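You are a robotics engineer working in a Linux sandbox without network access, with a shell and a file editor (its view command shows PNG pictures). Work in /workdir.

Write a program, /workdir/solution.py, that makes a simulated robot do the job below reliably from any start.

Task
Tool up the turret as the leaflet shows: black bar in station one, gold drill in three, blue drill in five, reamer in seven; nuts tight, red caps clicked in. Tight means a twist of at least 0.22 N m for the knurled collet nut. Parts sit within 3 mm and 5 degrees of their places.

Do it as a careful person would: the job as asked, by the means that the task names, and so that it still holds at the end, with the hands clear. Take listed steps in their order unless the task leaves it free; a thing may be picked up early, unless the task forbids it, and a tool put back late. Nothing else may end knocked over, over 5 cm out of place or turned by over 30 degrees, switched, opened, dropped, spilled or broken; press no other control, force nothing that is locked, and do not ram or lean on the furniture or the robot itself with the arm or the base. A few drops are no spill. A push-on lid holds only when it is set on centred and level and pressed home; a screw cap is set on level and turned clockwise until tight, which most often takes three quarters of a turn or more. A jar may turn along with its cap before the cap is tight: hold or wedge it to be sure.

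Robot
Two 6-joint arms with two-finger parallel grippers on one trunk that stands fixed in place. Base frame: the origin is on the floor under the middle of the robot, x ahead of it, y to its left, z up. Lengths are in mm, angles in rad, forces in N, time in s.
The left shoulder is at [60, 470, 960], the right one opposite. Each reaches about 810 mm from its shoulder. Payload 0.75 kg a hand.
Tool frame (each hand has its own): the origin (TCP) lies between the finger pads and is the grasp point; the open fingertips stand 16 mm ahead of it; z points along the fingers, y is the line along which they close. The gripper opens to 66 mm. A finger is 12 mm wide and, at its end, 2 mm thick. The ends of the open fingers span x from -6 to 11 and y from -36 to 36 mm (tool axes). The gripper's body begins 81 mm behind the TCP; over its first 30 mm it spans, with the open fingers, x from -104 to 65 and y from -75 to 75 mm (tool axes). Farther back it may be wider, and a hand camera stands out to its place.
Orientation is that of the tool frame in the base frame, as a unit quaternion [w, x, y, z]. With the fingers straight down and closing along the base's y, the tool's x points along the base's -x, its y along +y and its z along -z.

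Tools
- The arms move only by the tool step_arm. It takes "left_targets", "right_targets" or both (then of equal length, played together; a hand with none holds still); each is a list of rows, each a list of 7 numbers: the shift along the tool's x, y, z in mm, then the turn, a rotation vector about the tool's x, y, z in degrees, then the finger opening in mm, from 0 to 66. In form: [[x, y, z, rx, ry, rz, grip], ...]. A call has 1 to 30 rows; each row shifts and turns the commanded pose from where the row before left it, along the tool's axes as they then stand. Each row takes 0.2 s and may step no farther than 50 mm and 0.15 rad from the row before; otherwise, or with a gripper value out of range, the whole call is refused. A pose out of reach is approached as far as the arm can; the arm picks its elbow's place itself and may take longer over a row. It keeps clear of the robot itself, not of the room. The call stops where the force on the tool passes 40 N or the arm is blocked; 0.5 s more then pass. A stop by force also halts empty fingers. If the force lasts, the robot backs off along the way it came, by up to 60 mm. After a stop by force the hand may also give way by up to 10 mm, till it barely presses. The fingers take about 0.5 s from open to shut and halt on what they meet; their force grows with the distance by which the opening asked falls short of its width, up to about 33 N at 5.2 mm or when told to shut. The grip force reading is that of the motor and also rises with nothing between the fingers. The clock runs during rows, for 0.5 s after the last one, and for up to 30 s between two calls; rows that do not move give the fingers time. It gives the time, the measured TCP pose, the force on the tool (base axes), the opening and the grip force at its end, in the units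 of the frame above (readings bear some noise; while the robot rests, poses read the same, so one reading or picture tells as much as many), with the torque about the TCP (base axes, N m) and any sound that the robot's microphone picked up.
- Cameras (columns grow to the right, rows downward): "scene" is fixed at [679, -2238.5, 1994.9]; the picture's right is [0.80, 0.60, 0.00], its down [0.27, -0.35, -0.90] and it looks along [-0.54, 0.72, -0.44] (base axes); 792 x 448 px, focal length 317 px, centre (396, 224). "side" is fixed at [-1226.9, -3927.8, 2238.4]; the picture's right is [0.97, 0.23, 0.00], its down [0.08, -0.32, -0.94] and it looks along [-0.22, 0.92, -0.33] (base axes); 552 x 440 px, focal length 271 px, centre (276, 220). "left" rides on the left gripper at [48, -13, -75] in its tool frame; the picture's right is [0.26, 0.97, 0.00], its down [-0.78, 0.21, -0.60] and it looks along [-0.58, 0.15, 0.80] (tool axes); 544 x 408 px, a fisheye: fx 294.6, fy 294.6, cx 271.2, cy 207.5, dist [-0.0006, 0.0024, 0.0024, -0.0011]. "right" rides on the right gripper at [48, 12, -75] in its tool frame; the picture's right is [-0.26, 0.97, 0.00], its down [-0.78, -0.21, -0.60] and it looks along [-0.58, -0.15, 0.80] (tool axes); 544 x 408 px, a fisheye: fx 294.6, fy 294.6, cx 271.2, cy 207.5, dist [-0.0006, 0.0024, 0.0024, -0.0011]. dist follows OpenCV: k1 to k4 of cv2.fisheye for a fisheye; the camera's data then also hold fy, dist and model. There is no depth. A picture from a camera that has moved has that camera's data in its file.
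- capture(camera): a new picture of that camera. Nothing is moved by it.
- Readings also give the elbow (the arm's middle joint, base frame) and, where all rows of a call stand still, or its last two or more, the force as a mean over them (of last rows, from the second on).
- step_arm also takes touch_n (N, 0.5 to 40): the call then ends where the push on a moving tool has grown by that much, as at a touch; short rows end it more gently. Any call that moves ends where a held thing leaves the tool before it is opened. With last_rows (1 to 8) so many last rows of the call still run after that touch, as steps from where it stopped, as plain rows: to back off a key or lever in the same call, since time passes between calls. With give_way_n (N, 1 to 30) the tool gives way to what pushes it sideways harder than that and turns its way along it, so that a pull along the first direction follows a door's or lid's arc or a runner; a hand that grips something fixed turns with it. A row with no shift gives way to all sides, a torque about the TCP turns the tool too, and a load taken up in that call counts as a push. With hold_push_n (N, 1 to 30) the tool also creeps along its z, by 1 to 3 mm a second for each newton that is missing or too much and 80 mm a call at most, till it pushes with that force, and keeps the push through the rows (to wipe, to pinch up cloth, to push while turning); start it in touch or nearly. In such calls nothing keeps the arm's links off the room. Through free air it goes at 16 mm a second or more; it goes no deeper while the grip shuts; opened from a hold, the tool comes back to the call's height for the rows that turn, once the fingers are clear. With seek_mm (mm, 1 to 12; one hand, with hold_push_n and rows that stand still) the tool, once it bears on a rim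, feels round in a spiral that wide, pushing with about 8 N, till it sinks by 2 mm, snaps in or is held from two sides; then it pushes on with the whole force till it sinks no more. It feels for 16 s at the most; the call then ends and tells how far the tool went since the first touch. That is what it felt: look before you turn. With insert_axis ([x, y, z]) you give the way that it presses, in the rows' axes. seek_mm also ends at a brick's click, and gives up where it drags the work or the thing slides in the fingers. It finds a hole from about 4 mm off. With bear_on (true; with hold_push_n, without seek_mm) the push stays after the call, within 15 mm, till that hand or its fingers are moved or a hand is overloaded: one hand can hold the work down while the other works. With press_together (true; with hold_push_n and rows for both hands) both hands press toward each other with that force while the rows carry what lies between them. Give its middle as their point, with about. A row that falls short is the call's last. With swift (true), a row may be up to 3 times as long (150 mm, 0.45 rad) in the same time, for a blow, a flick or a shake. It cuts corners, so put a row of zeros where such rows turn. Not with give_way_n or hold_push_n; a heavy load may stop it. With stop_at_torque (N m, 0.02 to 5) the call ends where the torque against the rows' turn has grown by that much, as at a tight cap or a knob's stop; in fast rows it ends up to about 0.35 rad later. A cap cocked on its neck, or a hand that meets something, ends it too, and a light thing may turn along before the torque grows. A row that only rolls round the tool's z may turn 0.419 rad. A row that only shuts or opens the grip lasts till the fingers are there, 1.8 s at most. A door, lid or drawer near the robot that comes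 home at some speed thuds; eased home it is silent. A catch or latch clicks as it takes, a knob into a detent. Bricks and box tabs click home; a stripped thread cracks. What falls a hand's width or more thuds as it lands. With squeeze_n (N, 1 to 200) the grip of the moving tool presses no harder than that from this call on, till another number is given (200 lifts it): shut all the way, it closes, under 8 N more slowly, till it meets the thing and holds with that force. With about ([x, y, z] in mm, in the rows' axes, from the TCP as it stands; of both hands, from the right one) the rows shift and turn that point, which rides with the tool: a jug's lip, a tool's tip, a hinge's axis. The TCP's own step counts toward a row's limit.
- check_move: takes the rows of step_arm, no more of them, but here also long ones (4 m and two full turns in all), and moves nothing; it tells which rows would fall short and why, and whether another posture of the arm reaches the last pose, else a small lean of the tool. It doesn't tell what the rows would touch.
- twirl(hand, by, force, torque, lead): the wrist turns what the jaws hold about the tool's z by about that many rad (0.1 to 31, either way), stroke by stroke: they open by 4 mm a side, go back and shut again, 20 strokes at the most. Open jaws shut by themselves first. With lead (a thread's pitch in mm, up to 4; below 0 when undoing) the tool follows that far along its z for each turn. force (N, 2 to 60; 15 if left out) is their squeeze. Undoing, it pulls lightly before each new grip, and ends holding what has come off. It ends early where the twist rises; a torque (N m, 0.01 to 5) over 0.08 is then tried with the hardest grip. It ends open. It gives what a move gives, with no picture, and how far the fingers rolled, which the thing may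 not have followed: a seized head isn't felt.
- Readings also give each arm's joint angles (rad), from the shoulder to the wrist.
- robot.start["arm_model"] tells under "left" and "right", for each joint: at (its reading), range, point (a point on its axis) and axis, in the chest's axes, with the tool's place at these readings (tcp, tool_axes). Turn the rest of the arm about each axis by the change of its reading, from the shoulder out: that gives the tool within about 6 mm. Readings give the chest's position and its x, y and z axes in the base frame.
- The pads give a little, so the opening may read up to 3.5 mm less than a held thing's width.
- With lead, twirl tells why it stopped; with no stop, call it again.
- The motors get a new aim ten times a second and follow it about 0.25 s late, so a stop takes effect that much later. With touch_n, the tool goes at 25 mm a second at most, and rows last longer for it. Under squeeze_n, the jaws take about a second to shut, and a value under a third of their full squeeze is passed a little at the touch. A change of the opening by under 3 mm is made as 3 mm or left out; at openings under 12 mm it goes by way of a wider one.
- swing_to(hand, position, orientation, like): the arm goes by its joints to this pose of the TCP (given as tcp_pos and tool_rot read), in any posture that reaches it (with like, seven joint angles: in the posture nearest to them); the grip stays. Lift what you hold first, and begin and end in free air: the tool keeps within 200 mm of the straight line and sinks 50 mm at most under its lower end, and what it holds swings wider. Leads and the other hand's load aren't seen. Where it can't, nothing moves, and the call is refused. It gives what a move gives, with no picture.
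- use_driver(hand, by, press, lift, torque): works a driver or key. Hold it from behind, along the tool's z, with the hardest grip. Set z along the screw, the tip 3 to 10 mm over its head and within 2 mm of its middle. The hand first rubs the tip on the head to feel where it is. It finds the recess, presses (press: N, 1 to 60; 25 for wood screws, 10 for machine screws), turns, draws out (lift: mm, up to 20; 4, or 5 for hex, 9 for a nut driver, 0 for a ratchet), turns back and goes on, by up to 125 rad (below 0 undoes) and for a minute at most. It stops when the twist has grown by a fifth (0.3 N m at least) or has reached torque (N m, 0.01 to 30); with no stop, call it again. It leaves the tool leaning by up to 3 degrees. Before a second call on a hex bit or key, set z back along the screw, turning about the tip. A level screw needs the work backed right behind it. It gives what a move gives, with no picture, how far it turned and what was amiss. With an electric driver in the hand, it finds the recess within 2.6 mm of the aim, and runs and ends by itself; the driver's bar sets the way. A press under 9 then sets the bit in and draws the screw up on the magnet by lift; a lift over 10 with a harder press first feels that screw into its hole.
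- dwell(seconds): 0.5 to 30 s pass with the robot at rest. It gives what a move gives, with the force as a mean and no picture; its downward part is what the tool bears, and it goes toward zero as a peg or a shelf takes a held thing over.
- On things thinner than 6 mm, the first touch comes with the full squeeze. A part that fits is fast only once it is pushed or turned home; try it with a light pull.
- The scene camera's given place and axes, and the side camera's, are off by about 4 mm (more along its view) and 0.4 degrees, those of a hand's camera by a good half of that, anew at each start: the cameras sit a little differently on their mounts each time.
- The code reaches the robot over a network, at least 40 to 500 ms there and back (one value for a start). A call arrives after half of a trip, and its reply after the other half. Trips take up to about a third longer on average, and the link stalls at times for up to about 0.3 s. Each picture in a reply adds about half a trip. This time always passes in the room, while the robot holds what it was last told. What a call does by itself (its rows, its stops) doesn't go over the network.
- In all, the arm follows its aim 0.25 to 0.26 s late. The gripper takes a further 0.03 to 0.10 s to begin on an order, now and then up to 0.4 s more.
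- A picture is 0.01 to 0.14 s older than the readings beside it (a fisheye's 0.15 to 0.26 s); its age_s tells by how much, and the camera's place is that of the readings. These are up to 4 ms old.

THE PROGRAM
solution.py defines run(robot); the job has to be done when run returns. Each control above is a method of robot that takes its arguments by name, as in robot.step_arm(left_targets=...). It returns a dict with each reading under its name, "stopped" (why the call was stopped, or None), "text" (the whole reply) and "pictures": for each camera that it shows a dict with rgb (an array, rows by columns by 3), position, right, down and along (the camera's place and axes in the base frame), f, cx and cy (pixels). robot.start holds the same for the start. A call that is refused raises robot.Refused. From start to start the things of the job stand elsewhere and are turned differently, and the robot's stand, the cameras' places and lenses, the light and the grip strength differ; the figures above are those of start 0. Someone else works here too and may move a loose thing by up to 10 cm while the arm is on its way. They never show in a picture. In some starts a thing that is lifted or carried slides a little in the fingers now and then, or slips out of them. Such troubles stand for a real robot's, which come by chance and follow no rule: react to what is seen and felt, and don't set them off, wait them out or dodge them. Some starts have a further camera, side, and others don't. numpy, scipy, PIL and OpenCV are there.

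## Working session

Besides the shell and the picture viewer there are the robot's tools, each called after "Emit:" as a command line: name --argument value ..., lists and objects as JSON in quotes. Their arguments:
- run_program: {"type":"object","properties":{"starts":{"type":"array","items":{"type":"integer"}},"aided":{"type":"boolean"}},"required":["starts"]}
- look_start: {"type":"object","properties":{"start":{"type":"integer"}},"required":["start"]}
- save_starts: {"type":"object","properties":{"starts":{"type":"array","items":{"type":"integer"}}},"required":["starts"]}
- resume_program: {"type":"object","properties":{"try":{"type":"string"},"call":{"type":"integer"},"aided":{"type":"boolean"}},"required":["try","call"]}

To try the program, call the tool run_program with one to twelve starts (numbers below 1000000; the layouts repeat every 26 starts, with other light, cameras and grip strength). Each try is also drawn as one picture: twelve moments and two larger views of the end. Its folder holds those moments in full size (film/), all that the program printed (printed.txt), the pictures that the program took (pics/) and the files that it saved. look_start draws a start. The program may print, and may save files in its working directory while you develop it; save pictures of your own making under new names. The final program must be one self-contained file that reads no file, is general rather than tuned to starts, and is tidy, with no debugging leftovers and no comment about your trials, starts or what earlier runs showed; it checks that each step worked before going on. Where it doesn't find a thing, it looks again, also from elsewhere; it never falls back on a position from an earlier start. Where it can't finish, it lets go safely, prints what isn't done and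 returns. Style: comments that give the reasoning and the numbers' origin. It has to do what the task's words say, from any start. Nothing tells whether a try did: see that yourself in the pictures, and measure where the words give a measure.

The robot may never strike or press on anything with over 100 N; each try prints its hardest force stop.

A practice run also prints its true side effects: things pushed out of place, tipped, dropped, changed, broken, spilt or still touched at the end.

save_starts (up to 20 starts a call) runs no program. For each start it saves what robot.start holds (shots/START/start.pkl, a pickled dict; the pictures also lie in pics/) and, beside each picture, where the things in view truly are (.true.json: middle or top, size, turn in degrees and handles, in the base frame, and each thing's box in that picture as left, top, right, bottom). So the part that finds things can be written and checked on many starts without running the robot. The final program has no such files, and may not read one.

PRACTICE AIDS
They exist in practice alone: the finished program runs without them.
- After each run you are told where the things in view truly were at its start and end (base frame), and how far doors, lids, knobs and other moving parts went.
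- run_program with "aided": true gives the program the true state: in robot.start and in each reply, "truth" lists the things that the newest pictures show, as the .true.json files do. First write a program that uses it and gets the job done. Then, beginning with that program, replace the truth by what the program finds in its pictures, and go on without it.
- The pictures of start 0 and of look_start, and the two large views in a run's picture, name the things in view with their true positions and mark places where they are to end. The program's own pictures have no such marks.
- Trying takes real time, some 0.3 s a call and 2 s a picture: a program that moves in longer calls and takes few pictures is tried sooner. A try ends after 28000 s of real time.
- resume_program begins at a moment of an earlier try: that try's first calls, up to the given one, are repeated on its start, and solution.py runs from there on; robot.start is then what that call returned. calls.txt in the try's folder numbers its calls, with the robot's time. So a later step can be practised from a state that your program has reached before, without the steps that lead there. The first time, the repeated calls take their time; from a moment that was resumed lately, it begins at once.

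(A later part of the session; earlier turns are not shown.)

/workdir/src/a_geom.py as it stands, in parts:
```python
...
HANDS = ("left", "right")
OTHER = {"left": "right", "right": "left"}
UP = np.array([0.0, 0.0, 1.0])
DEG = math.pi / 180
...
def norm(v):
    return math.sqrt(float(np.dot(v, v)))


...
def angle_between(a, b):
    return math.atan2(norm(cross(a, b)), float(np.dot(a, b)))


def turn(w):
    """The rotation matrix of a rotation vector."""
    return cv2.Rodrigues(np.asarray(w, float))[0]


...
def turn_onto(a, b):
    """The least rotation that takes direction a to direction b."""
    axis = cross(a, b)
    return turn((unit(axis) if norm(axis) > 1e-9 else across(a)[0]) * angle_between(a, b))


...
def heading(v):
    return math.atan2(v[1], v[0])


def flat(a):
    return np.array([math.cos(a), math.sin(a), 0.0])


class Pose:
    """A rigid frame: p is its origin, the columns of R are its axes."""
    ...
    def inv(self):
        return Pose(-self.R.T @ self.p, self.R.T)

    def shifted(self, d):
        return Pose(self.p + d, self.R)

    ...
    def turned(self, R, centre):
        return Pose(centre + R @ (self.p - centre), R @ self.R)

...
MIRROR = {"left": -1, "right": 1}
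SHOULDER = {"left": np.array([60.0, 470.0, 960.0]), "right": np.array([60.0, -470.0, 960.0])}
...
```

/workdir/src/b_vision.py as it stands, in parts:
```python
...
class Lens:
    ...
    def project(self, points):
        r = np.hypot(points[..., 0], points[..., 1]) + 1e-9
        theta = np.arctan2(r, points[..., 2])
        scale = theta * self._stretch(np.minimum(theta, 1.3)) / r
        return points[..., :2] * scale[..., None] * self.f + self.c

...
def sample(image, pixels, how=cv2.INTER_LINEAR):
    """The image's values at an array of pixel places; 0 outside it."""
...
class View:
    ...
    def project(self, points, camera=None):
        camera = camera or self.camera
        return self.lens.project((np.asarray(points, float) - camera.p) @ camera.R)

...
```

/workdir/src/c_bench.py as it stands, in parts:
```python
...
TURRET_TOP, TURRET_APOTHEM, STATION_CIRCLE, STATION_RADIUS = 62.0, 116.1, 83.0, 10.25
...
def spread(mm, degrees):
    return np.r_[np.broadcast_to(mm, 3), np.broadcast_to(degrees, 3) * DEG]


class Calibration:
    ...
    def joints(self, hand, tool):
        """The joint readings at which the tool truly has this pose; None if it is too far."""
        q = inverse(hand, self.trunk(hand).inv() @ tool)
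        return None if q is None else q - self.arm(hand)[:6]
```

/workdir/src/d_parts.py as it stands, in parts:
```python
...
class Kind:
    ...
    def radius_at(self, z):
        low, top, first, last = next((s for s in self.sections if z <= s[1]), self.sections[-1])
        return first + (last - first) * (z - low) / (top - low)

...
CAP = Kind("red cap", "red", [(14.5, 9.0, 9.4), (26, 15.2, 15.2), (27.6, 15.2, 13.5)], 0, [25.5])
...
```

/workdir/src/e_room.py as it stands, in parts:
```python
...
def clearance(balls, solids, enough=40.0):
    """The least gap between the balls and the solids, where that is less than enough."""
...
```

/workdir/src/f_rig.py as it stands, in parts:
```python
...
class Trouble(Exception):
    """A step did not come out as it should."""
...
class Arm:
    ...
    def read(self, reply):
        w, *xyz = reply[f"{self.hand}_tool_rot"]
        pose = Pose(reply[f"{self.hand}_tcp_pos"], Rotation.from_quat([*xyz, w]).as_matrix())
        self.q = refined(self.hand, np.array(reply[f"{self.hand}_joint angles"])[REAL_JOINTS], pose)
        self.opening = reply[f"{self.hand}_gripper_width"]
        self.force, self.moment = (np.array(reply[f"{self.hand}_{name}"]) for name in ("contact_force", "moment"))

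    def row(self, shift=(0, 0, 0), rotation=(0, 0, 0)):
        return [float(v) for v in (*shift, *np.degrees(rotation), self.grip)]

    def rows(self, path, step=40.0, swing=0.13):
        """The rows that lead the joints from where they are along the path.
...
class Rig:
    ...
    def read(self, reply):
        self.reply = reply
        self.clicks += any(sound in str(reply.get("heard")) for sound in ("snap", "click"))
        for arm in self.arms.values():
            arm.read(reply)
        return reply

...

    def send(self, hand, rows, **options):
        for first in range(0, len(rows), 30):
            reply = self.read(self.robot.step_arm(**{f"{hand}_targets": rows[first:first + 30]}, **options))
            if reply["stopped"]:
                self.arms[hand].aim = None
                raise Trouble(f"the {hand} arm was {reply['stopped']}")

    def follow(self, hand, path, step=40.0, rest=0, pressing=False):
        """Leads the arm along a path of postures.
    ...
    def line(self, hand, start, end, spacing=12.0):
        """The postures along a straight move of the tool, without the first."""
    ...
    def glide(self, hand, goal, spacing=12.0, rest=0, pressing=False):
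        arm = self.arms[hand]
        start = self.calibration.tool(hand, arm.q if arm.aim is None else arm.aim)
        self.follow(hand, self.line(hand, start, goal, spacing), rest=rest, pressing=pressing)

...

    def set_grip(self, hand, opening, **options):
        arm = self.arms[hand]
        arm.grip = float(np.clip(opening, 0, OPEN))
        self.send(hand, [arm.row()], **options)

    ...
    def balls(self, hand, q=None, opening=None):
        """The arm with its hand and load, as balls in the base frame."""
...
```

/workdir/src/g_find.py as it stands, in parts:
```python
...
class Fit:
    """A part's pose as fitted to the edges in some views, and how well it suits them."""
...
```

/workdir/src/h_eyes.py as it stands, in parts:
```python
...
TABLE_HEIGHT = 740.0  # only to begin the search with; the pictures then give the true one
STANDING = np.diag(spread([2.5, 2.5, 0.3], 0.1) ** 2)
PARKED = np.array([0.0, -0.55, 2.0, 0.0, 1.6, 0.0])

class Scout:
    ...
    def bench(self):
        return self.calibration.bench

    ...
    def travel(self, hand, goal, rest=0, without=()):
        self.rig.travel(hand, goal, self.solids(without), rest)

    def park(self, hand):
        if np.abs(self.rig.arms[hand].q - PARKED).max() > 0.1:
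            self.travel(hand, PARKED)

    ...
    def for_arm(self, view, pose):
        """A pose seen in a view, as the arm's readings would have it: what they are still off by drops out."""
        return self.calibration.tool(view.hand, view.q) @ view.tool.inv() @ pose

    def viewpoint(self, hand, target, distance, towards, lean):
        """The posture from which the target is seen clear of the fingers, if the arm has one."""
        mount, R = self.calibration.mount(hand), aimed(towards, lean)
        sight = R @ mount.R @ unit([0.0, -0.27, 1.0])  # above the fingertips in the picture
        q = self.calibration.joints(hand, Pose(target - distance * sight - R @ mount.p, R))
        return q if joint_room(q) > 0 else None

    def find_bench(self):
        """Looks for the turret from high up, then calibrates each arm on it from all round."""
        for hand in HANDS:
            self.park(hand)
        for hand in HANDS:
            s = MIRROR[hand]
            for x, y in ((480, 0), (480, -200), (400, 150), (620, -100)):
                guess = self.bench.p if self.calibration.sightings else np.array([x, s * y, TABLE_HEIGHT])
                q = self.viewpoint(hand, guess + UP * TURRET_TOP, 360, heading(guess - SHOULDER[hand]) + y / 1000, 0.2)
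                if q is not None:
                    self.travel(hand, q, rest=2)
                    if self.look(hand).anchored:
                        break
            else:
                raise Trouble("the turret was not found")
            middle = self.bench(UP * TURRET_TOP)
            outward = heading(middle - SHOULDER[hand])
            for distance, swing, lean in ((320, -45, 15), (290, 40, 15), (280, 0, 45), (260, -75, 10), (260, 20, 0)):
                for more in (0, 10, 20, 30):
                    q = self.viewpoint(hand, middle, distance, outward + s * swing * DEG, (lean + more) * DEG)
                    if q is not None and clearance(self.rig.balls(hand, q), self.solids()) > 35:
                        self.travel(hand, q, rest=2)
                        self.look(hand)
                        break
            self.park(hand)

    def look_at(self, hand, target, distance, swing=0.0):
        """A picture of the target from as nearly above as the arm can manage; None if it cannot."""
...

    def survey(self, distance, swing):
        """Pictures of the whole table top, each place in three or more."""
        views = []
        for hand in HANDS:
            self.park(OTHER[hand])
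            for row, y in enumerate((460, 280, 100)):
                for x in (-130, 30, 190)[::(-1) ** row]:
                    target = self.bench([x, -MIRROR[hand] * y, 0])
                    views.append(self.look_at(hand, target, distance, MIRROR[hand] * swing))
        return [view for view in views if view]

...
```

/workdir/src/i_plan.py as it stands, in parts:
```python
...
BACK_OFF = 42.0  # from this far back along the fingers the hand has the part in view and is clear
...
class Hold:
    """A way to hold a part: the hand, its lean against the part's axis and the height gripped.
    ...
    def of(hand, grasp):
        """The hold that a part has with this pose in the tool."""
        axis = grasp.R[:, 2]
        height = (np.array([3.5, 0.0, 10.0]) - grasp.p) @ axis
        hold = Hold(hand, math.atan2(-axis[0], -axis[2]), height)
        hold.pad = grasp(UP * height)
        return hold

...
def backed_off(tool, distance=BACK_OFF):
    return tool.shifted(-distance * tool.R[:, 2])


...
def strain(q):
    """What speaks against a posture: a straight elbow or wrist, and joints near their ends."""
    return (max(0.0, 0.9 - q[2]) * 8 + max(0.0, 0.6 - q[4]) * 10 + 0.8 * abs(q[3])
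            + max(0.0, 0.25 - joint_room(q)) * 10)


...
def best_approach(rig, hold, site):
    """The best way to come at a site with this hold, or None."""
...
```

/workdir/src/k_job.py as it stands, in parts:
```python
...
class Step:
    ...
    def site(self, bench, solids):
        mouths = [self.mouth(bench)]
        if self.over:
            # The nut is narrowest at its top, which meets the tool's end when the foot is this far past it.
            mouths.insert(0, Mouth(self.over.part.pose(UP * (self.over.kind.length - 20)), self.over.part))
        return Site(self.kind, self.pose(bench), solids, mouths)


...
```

View /workdir/v/a.png

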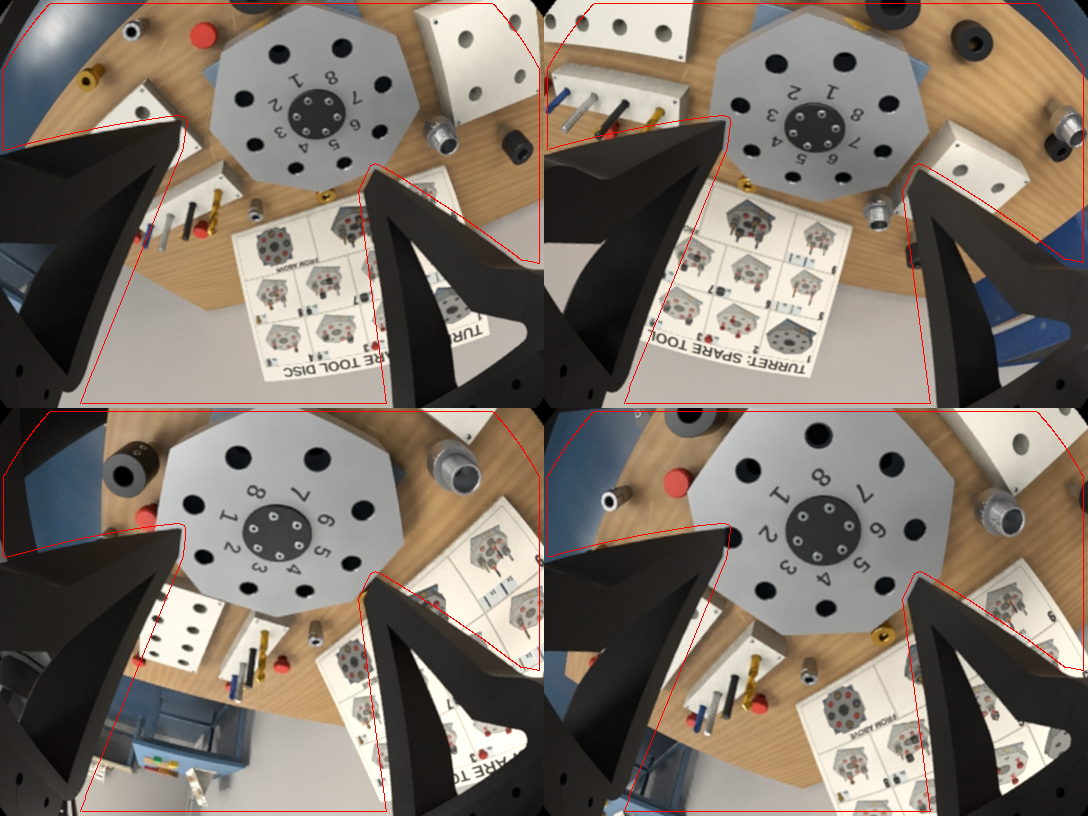

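```bash
cd /workdir && python3 - <<'E'
s=open('src/h_eyes.py').read()
a=s.index('    def find_bench(self):');b=s.index('    def survey(self')
s=s[:a]+'''    def look_at(self, hand, target, distance, swing=0.0, leans=range(8, 70, 8)):
        """A picture of the target with the first of the leans that the arm can manage; None if there is none."""
        towards, solids = heading(target - SHOULDER[hand]) + MIRROR[hand] * swing, self.solids()
        for lean in leans:
            q = self.viewpoint(hand, target, distance, towards, lean * DEG)
            if q is not None and strain(q) < 3 and clearance(self.rig.balls(hand, q), solids) > 25:
                self.travel(hand, q, rest=1)
                return self.look(hand)
        return None

    def find_bench(self):
        """Looks for the turret from high up, then calibrates each arm on it from all round."""
        for hand in HANDS:
            self.park(hand)
        for hand in HANDS:
            for x, y in ((480, 0), (480, -200), (400, 150), (620, -100)):
                guess = self.bench.p if self.calibration.sightings else np.array([x, MIRROR[hand] * y, TABLE_HEIGHT])
                view = self.look_at(hand, guess + UP * TURRET_TOP, 370, y / 1000, (12, 20, 28, 36))
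                if view and view.anchored:
                    break
            else:
                raise Trouble("the turret was not found")
            for distance, swing, lean in ((330, -45, 15), (310, 40, 15), (300, 0, 45), (280, -70, 10), (280, 20, 0)):
                for share in (1.0, 0.5):
                    if self.look_at(hand, self.bench(UP * TURRET_TOP), distance, share * swing * DEG, range(lean, 50, 8)):
                        break
            self.park(hand)

'''+s[b:]
s=s.replace('self.look_at(hand, target, distance, MIRROR[hand] * swing))','self.look_at(hand, target, distance, swing))')
s+='''
    def refit(self, part, views, doubt):
        """Fits a part where it is believed to be."""
        return Fit(part.kind, part.pose, doubt, views, self.solids([part]), (7, 4, 3, 2))

    def confirm(self, part, views):
        """Makes sure that a loose part is where it was, and sharpens its pose."""
        stands = angle_between(part.pose.R[:, 2], UP) < 0.5 * DEG
        fit = self.refit(part, views, STANDING if stands else np.diag(spread([2, 2, 1], 3) ** 2))
        if fit.merit < PRESENT:
            raise Trouble(f"the {part.kind.name} is not where it was")
        part.pose = fit.pose

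    def check_unmoved(self, view):
        """Someone else may have moved a part: where it stood, the view then shows the bare bench."""
        for part in self.parts:
            if part.pose and not part.step:
                evidence = sample(view.backdrop.evidence, view.project(part.pose(part.kind.core)) / 2, cv2.INTER_NEAREST)
                if (evidence < 0).mean() > 0.7 and self.refit(part, [view], STANDING).agrees < PRESENT:
                    raise Trouble(f"a {part.kind.name} has been moved")
'''
s=s.replace('''PARKED = np''','''SEATED = np.diag(spread([0.8, 0.8, 0.4], 1.0) ** 2)
PRESENT = 0.33  # the least merit of a part that is looked for in one place only
PARKED = np''')
open('src/h_eyes.py','w').write(s)

s=open('src/f_rig.py').read()
s=s.replace('''            reply = self.read(self.robot.step_arm(**{f"{hand}_targets": rows[first:first + 30]}, **options))
            if reply["stopped"]:''','''            try:
                reply = self.read(self.robot.step_arm(**{f"{hand}_targets": rows[first:first + 30]}))
            except self.robot.Refused as refusal:
                raise Trouble(f"a move of the {hand} arm was refused: {refusal}") from refusal
            if reply["stopped"]:''').replace('def send(self, hand, rows, **options):','def send(self, hand, rows):')
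s=s.replace('''    def set_grip(self, hand, opening, **options):''','''    def relax(self, hand):
        """Takes back what the command presses with, so that the hand stays put when it opens."""
        arm = self.arms[hand]
        if arm.aim is not None:
            self.follow(hand, [arm.q])

    def set_grip(self, hand, opening):''').replace("self.send(hand, [arm.row()], **options)","self.send(hand, [arm.row()])")
open('src/f_rig.py','w').write(s)
E
cat > src/j_hands.py <<'E'


# --------------------------------------------------------------------------- handling the parts
LOOKING_HEIGHT = 18.0  # with the foot this far over a mouth, the camera sees both
PECKS = 16


def grip_width(kind, hold):
    """The widest that the part is along the fingers' ends, which reach 6 mm past the pad."""
    return 2 * max(kind.radius_at(z) for z in np.clip(hold.height + np.array([-3, 0, 3]), 0, kind.length))


def close_on(rig, kind, hold, tool):
    """Comes in from the backed-off pose and shuts the fingers on the part."""
    hand = hold.hand
    # Each move starts from where the last one truly ended, so short ones keep to the line.
    for distance in (28, 12):
        rig.glide(hand, backed_off(tool, distance), rest=1)
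    rig.settle(hand, tool, hold.pad, (1.0, 1.2), 4)
    rig.set_grip(hand, 0)
    # The pads give by up to 3.5 mm.
    if not -4.5 < rig.arms[hand].opening - grip_width(kind, hold) < 2.5:
        raise Trouble(f"the fingers did not close on the {kind.name}")


def let_go(rig, hand, opening):
    """Opens and backs off along the fingers."""
    rig.relax(hand)
    rig.set_grip(hand, opening)
    rig.arms[hand].load = None
    tool = rig.tool(hand)
    for distance in (12, BACK_OFF):
        rig.glide(hand, backed_off(tool, distance), rest=1)


class Carry:
    """One part in one hand, from taking it to letting it go."""

    def __init__(self, scout, part, hold):
        self.scout, self.rig, self.part, self.hold = scout, scout.rig, part, hold
        self.hand, self.arm, self.kind = hold.hand, scout.rig.arms[hold.hand], part.kind
        self.view = None  # the newest one; it tells what the arm's readings are off by hereabouts
        self.site = self.approach = None

    def take(self, site, approach):
        scout, rig, part, hand, hold = self.scout, self.rig, self.part, self.hand, self.hold
        scout.park(OTHER[hand])
        views = [scout.look_at(hand, part.middle, 250)]
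        if views[0]:
            scout.check_unmoved(views[0])
        rig.set_grip(hand, approach.opening)
        scout.travel(hand, rig.calibration.joints(hand, backed_off(hold.tool(site.pose, approach.spin))), rest=2)
        self.view = scout.look(hand)
        scout.check_unmoved(self.view)
        scout.confirm(part, [view for view in views + [self.view] if view])
        moved = Pose(part.pose.p, turn_onto(site.pose.R[:, 2], part.pose.R[:, 2]) @ site.pose.R)
        close_on(rig, self.kind, hold, scout.for_arm(self.view, hold.tool(moved, approach.spin)))
        # Shutting has centred the part between the fingers and squared it to them.
        grasp = rig.tool(hand).inv() @ scout.for_arm(self.view, part.pose)
        axis, pad = grasp.R[:, 2], grasp(UP * hold.height)
        part.grasp = grasp.turned(turn_onto(axis, axis * [1, 0, 1]), pad).shifted(-pad * [0, 1, 0])
        part.pose, self.arm.load = None, part
        self.rise(site.lift)
        self.look()

    def rise(self, height):
        """Goes straight up; the load's weight takes some millimetres off the first moves."""
        start = self.rig.tool(self.hand)
        for up in np.r_[np.arange(8, height, 16), height, height]:
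            if self.rig.tool(self.hand).p[2] < start.p[2] + up - 3:
                self.rig.glide(self.hand, start.shifted(UP * up))

    def look(self, level=None):
        """Takes a picture and finds how the part sits in the fingers; level is its foot's, if it touches."""
        part = self.part
        view = self.view = self.scout.look(self.hand)
        if self.arm.opening < grip_width(self.kind, self.hold) / 3:
            raise Trouble(f"the {self.kind.name} has left the fingers")
        pose, solids = view.tool @ part.grasp, self.scout.solids()
        R = np.kron(np.eye(2), view.tool.R)
        # Between the pads it can slide and pivot, but hardly leave their middle plane.
        doubt = R @ np.diag(spread([1.5, 0.5, 1.5], [1.5, 3, 1.5]) ** 2) @ R.T
        if level is not None:
            pose = pose.shifted(UP * (level - pose.p[2]))
            doubt = np.linalg.inv(np.linalg.inv(doubt) + np.diag([0, 0, 0.4 ** -2, 0, 0, 0]))
        fit = Fit(self.kind, pose, doubt, [view], solids, (8, 5, 3, 2))
        if fit.agrees < 0.5 and level is None:
            pad, axis = view.tool(self.hold.pad), pose.R[:, 2]
            slid = [pose.shifted(slide * axis).turned(turn(view.tool.R[:, 1] * pivot * DEG), pad)
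                    for slide in range(-15, 16, 5) for pivot in range(-32, 33, 8)]
            best = max((Fit(self.kind, start, 4 * doubt, [view], solids, (8, 5, 3, 2)) for start in slid),
                       key=lambda other: other.agrees)
            fit = best if best.agrees > max(0.45, fit.agrees + 0.12) else fit
        if fit.agrees > 0.25:
            part.grasp = view.tool.inv() @ fit.pose
        return fit

    def tool_for(self, foot):
        """The tool's pose that has the part's foot there and its axis as the site wants it."""
        grasp, R = self.part.grasp, self.hold.tool(self.site.pose, self.approach.spin).R
        R = turn_onto(R @ grasp.R[:, 2], self.site.pose.R[:, 2]) @ R
        return self.scout.for_arm(self.view, Pose(foot - R @ grasp.p, R))

    def foot(self):
        """Where the part's foot is by the arm's readings."""
        return self.scout.for_arm(self.view, Pose(np.zeros(3))).inv()(self.rig.tool(self.hand)(self.part.grasp.p))

    def settle(self, foot, within, tries):
        self.rig.settle(self.hand, self.tool_for(foot), self.part.grasp.p, within, tries)

    def press(self, foot):
        self.rig.glide(self.hand, self.tool_for(foot), rest=1, pressing=True)

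    def fits(self, site):
        """Plans the way to a site for the hold as it now is."""
        self.hold = Hold.of(self.hand, self.part.grasp)
        self.site, self.approach = site, best_approach(self.rig, self.hold, site)
        return self.approach is not None

    def put(self, site, approach):
        """Brings the part to the site and lets it go there."""
        held = Hold.of(self.hand, self.part.grasp)
        self.site, self.approach = site, approach
        if (abs(held.lean - self.hold.lean) > 5 * DEG or abs(held.height - self.hold.height) > 4) and not self.fits(site):
            raise Trouble(f"the {self.kind.name} has shifted too far in the fingers")
        foot = site.pose.p
        self.scout.travel(self.hand, self.rig.calibration.joints(self.hand, self.tool_for(foot + UP * site.lift)), rest=1)
        self.look()
        for mouth in site.mouths:
            foot = np.r_[self.enter(mouth, min(7.0, mouth.point[2] - foot[2] + 3))[:2], foot[2]]
        if not site.mouths:
            self.settle(foot + UP * 8, (2, 2), 2)
        self.lower(foot)
        if self.kind is CAP and site.mouths:
            self.click_in(foot)
        self.part.pose = Pose(foot, site.pose.R)
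        let_go(self.rig, self.hand, self.approach.opening)

    def find_mouth(self, mouth):
        """Where a mouth truly is: the part that forms it has some play in its own seat."""
        if mouth.part is None:
            return mouth.point
        fit = self.scout.refit(mouth.part, [self.view], SEATED)
        return (fit.pose @ mouth.part.pose.inv())(mouth.point) if fit.agrees > PRESENT else mouth.point

    def enter(self, mouth, dip):
        """Pecks at a mouth till the foot goes in, and returns where that was.

        The chamfers catch the foot from about a millimetre off, which is as near as the arm comes
        on a good try. Where it lands on the rim, a picture tells the next try which way to go.
        """
        point = mouth.point
        for peck in range(PECKS):
            if peck % 4 == 0:
                self.come_down(point + UP * LOOKING_HEIGHT)
                self.look()
                point = self.find_mouth(mouth)
            # What the pictures keep getting wrong is met by a slowly widening spiral.
            aim = point + 0.4 * math.sqrt(max(peck - 2, 0)) * flat(2.4 * peck)
            self.settle(aim + UP * 7, (1.5, 2.0), 2)
            self.settle(aim + UP * 2.5, (0.45, 1.2), 6)
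            self.press(aim - UP * dip)
            if self.foot()[2] < point[2] - 0.45 * dip:
                return aim
            self.look(point[2])
            self.rig.glide(self.hand, self.tool_for(self.foot() + UP * 7))
        raise Trouble(f"the {self.kind.name} does not go in")

    def come_down(self, foot):
        """Goes straight to a place, in moves short enough to keep to the line."""
        self.rig.relax(self.hand)
        for up in np.arange(self.foot()[2] - foot[2] - 14, 7, -14):
            self.rig.glide(self.hand, self.tool_for(foot + UP * up))
        self.settle(foot, (2, 3), 2)

    def lower(self, foot):
        """Goes on down till the part bears on something: the foot then stays behind its aim."""
        aim = min(self.foot()[2], foot[2] + 60)
        while aim > foot[2] - 15:
            aim -= float(np.clip(aim - foot[2] - 3, 3.5, 12))
            self.press(np.r_[foot[:2], aim])
            if self.foot()[2] - aim > (3.0 if aim < foot[2] else 9.0):
                return

    def click_in(self, foot):
        """A cap takes about 20 N, which the soft joints give when their aim is 10 to 20 mm deeper."""
        for depth in range(8, 34, 4):
            if self.rig.clicks or norm(self.arm.force) > 34:
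                break
            self.press(foot - UP * depth)
E
```

```text
(no output)
```

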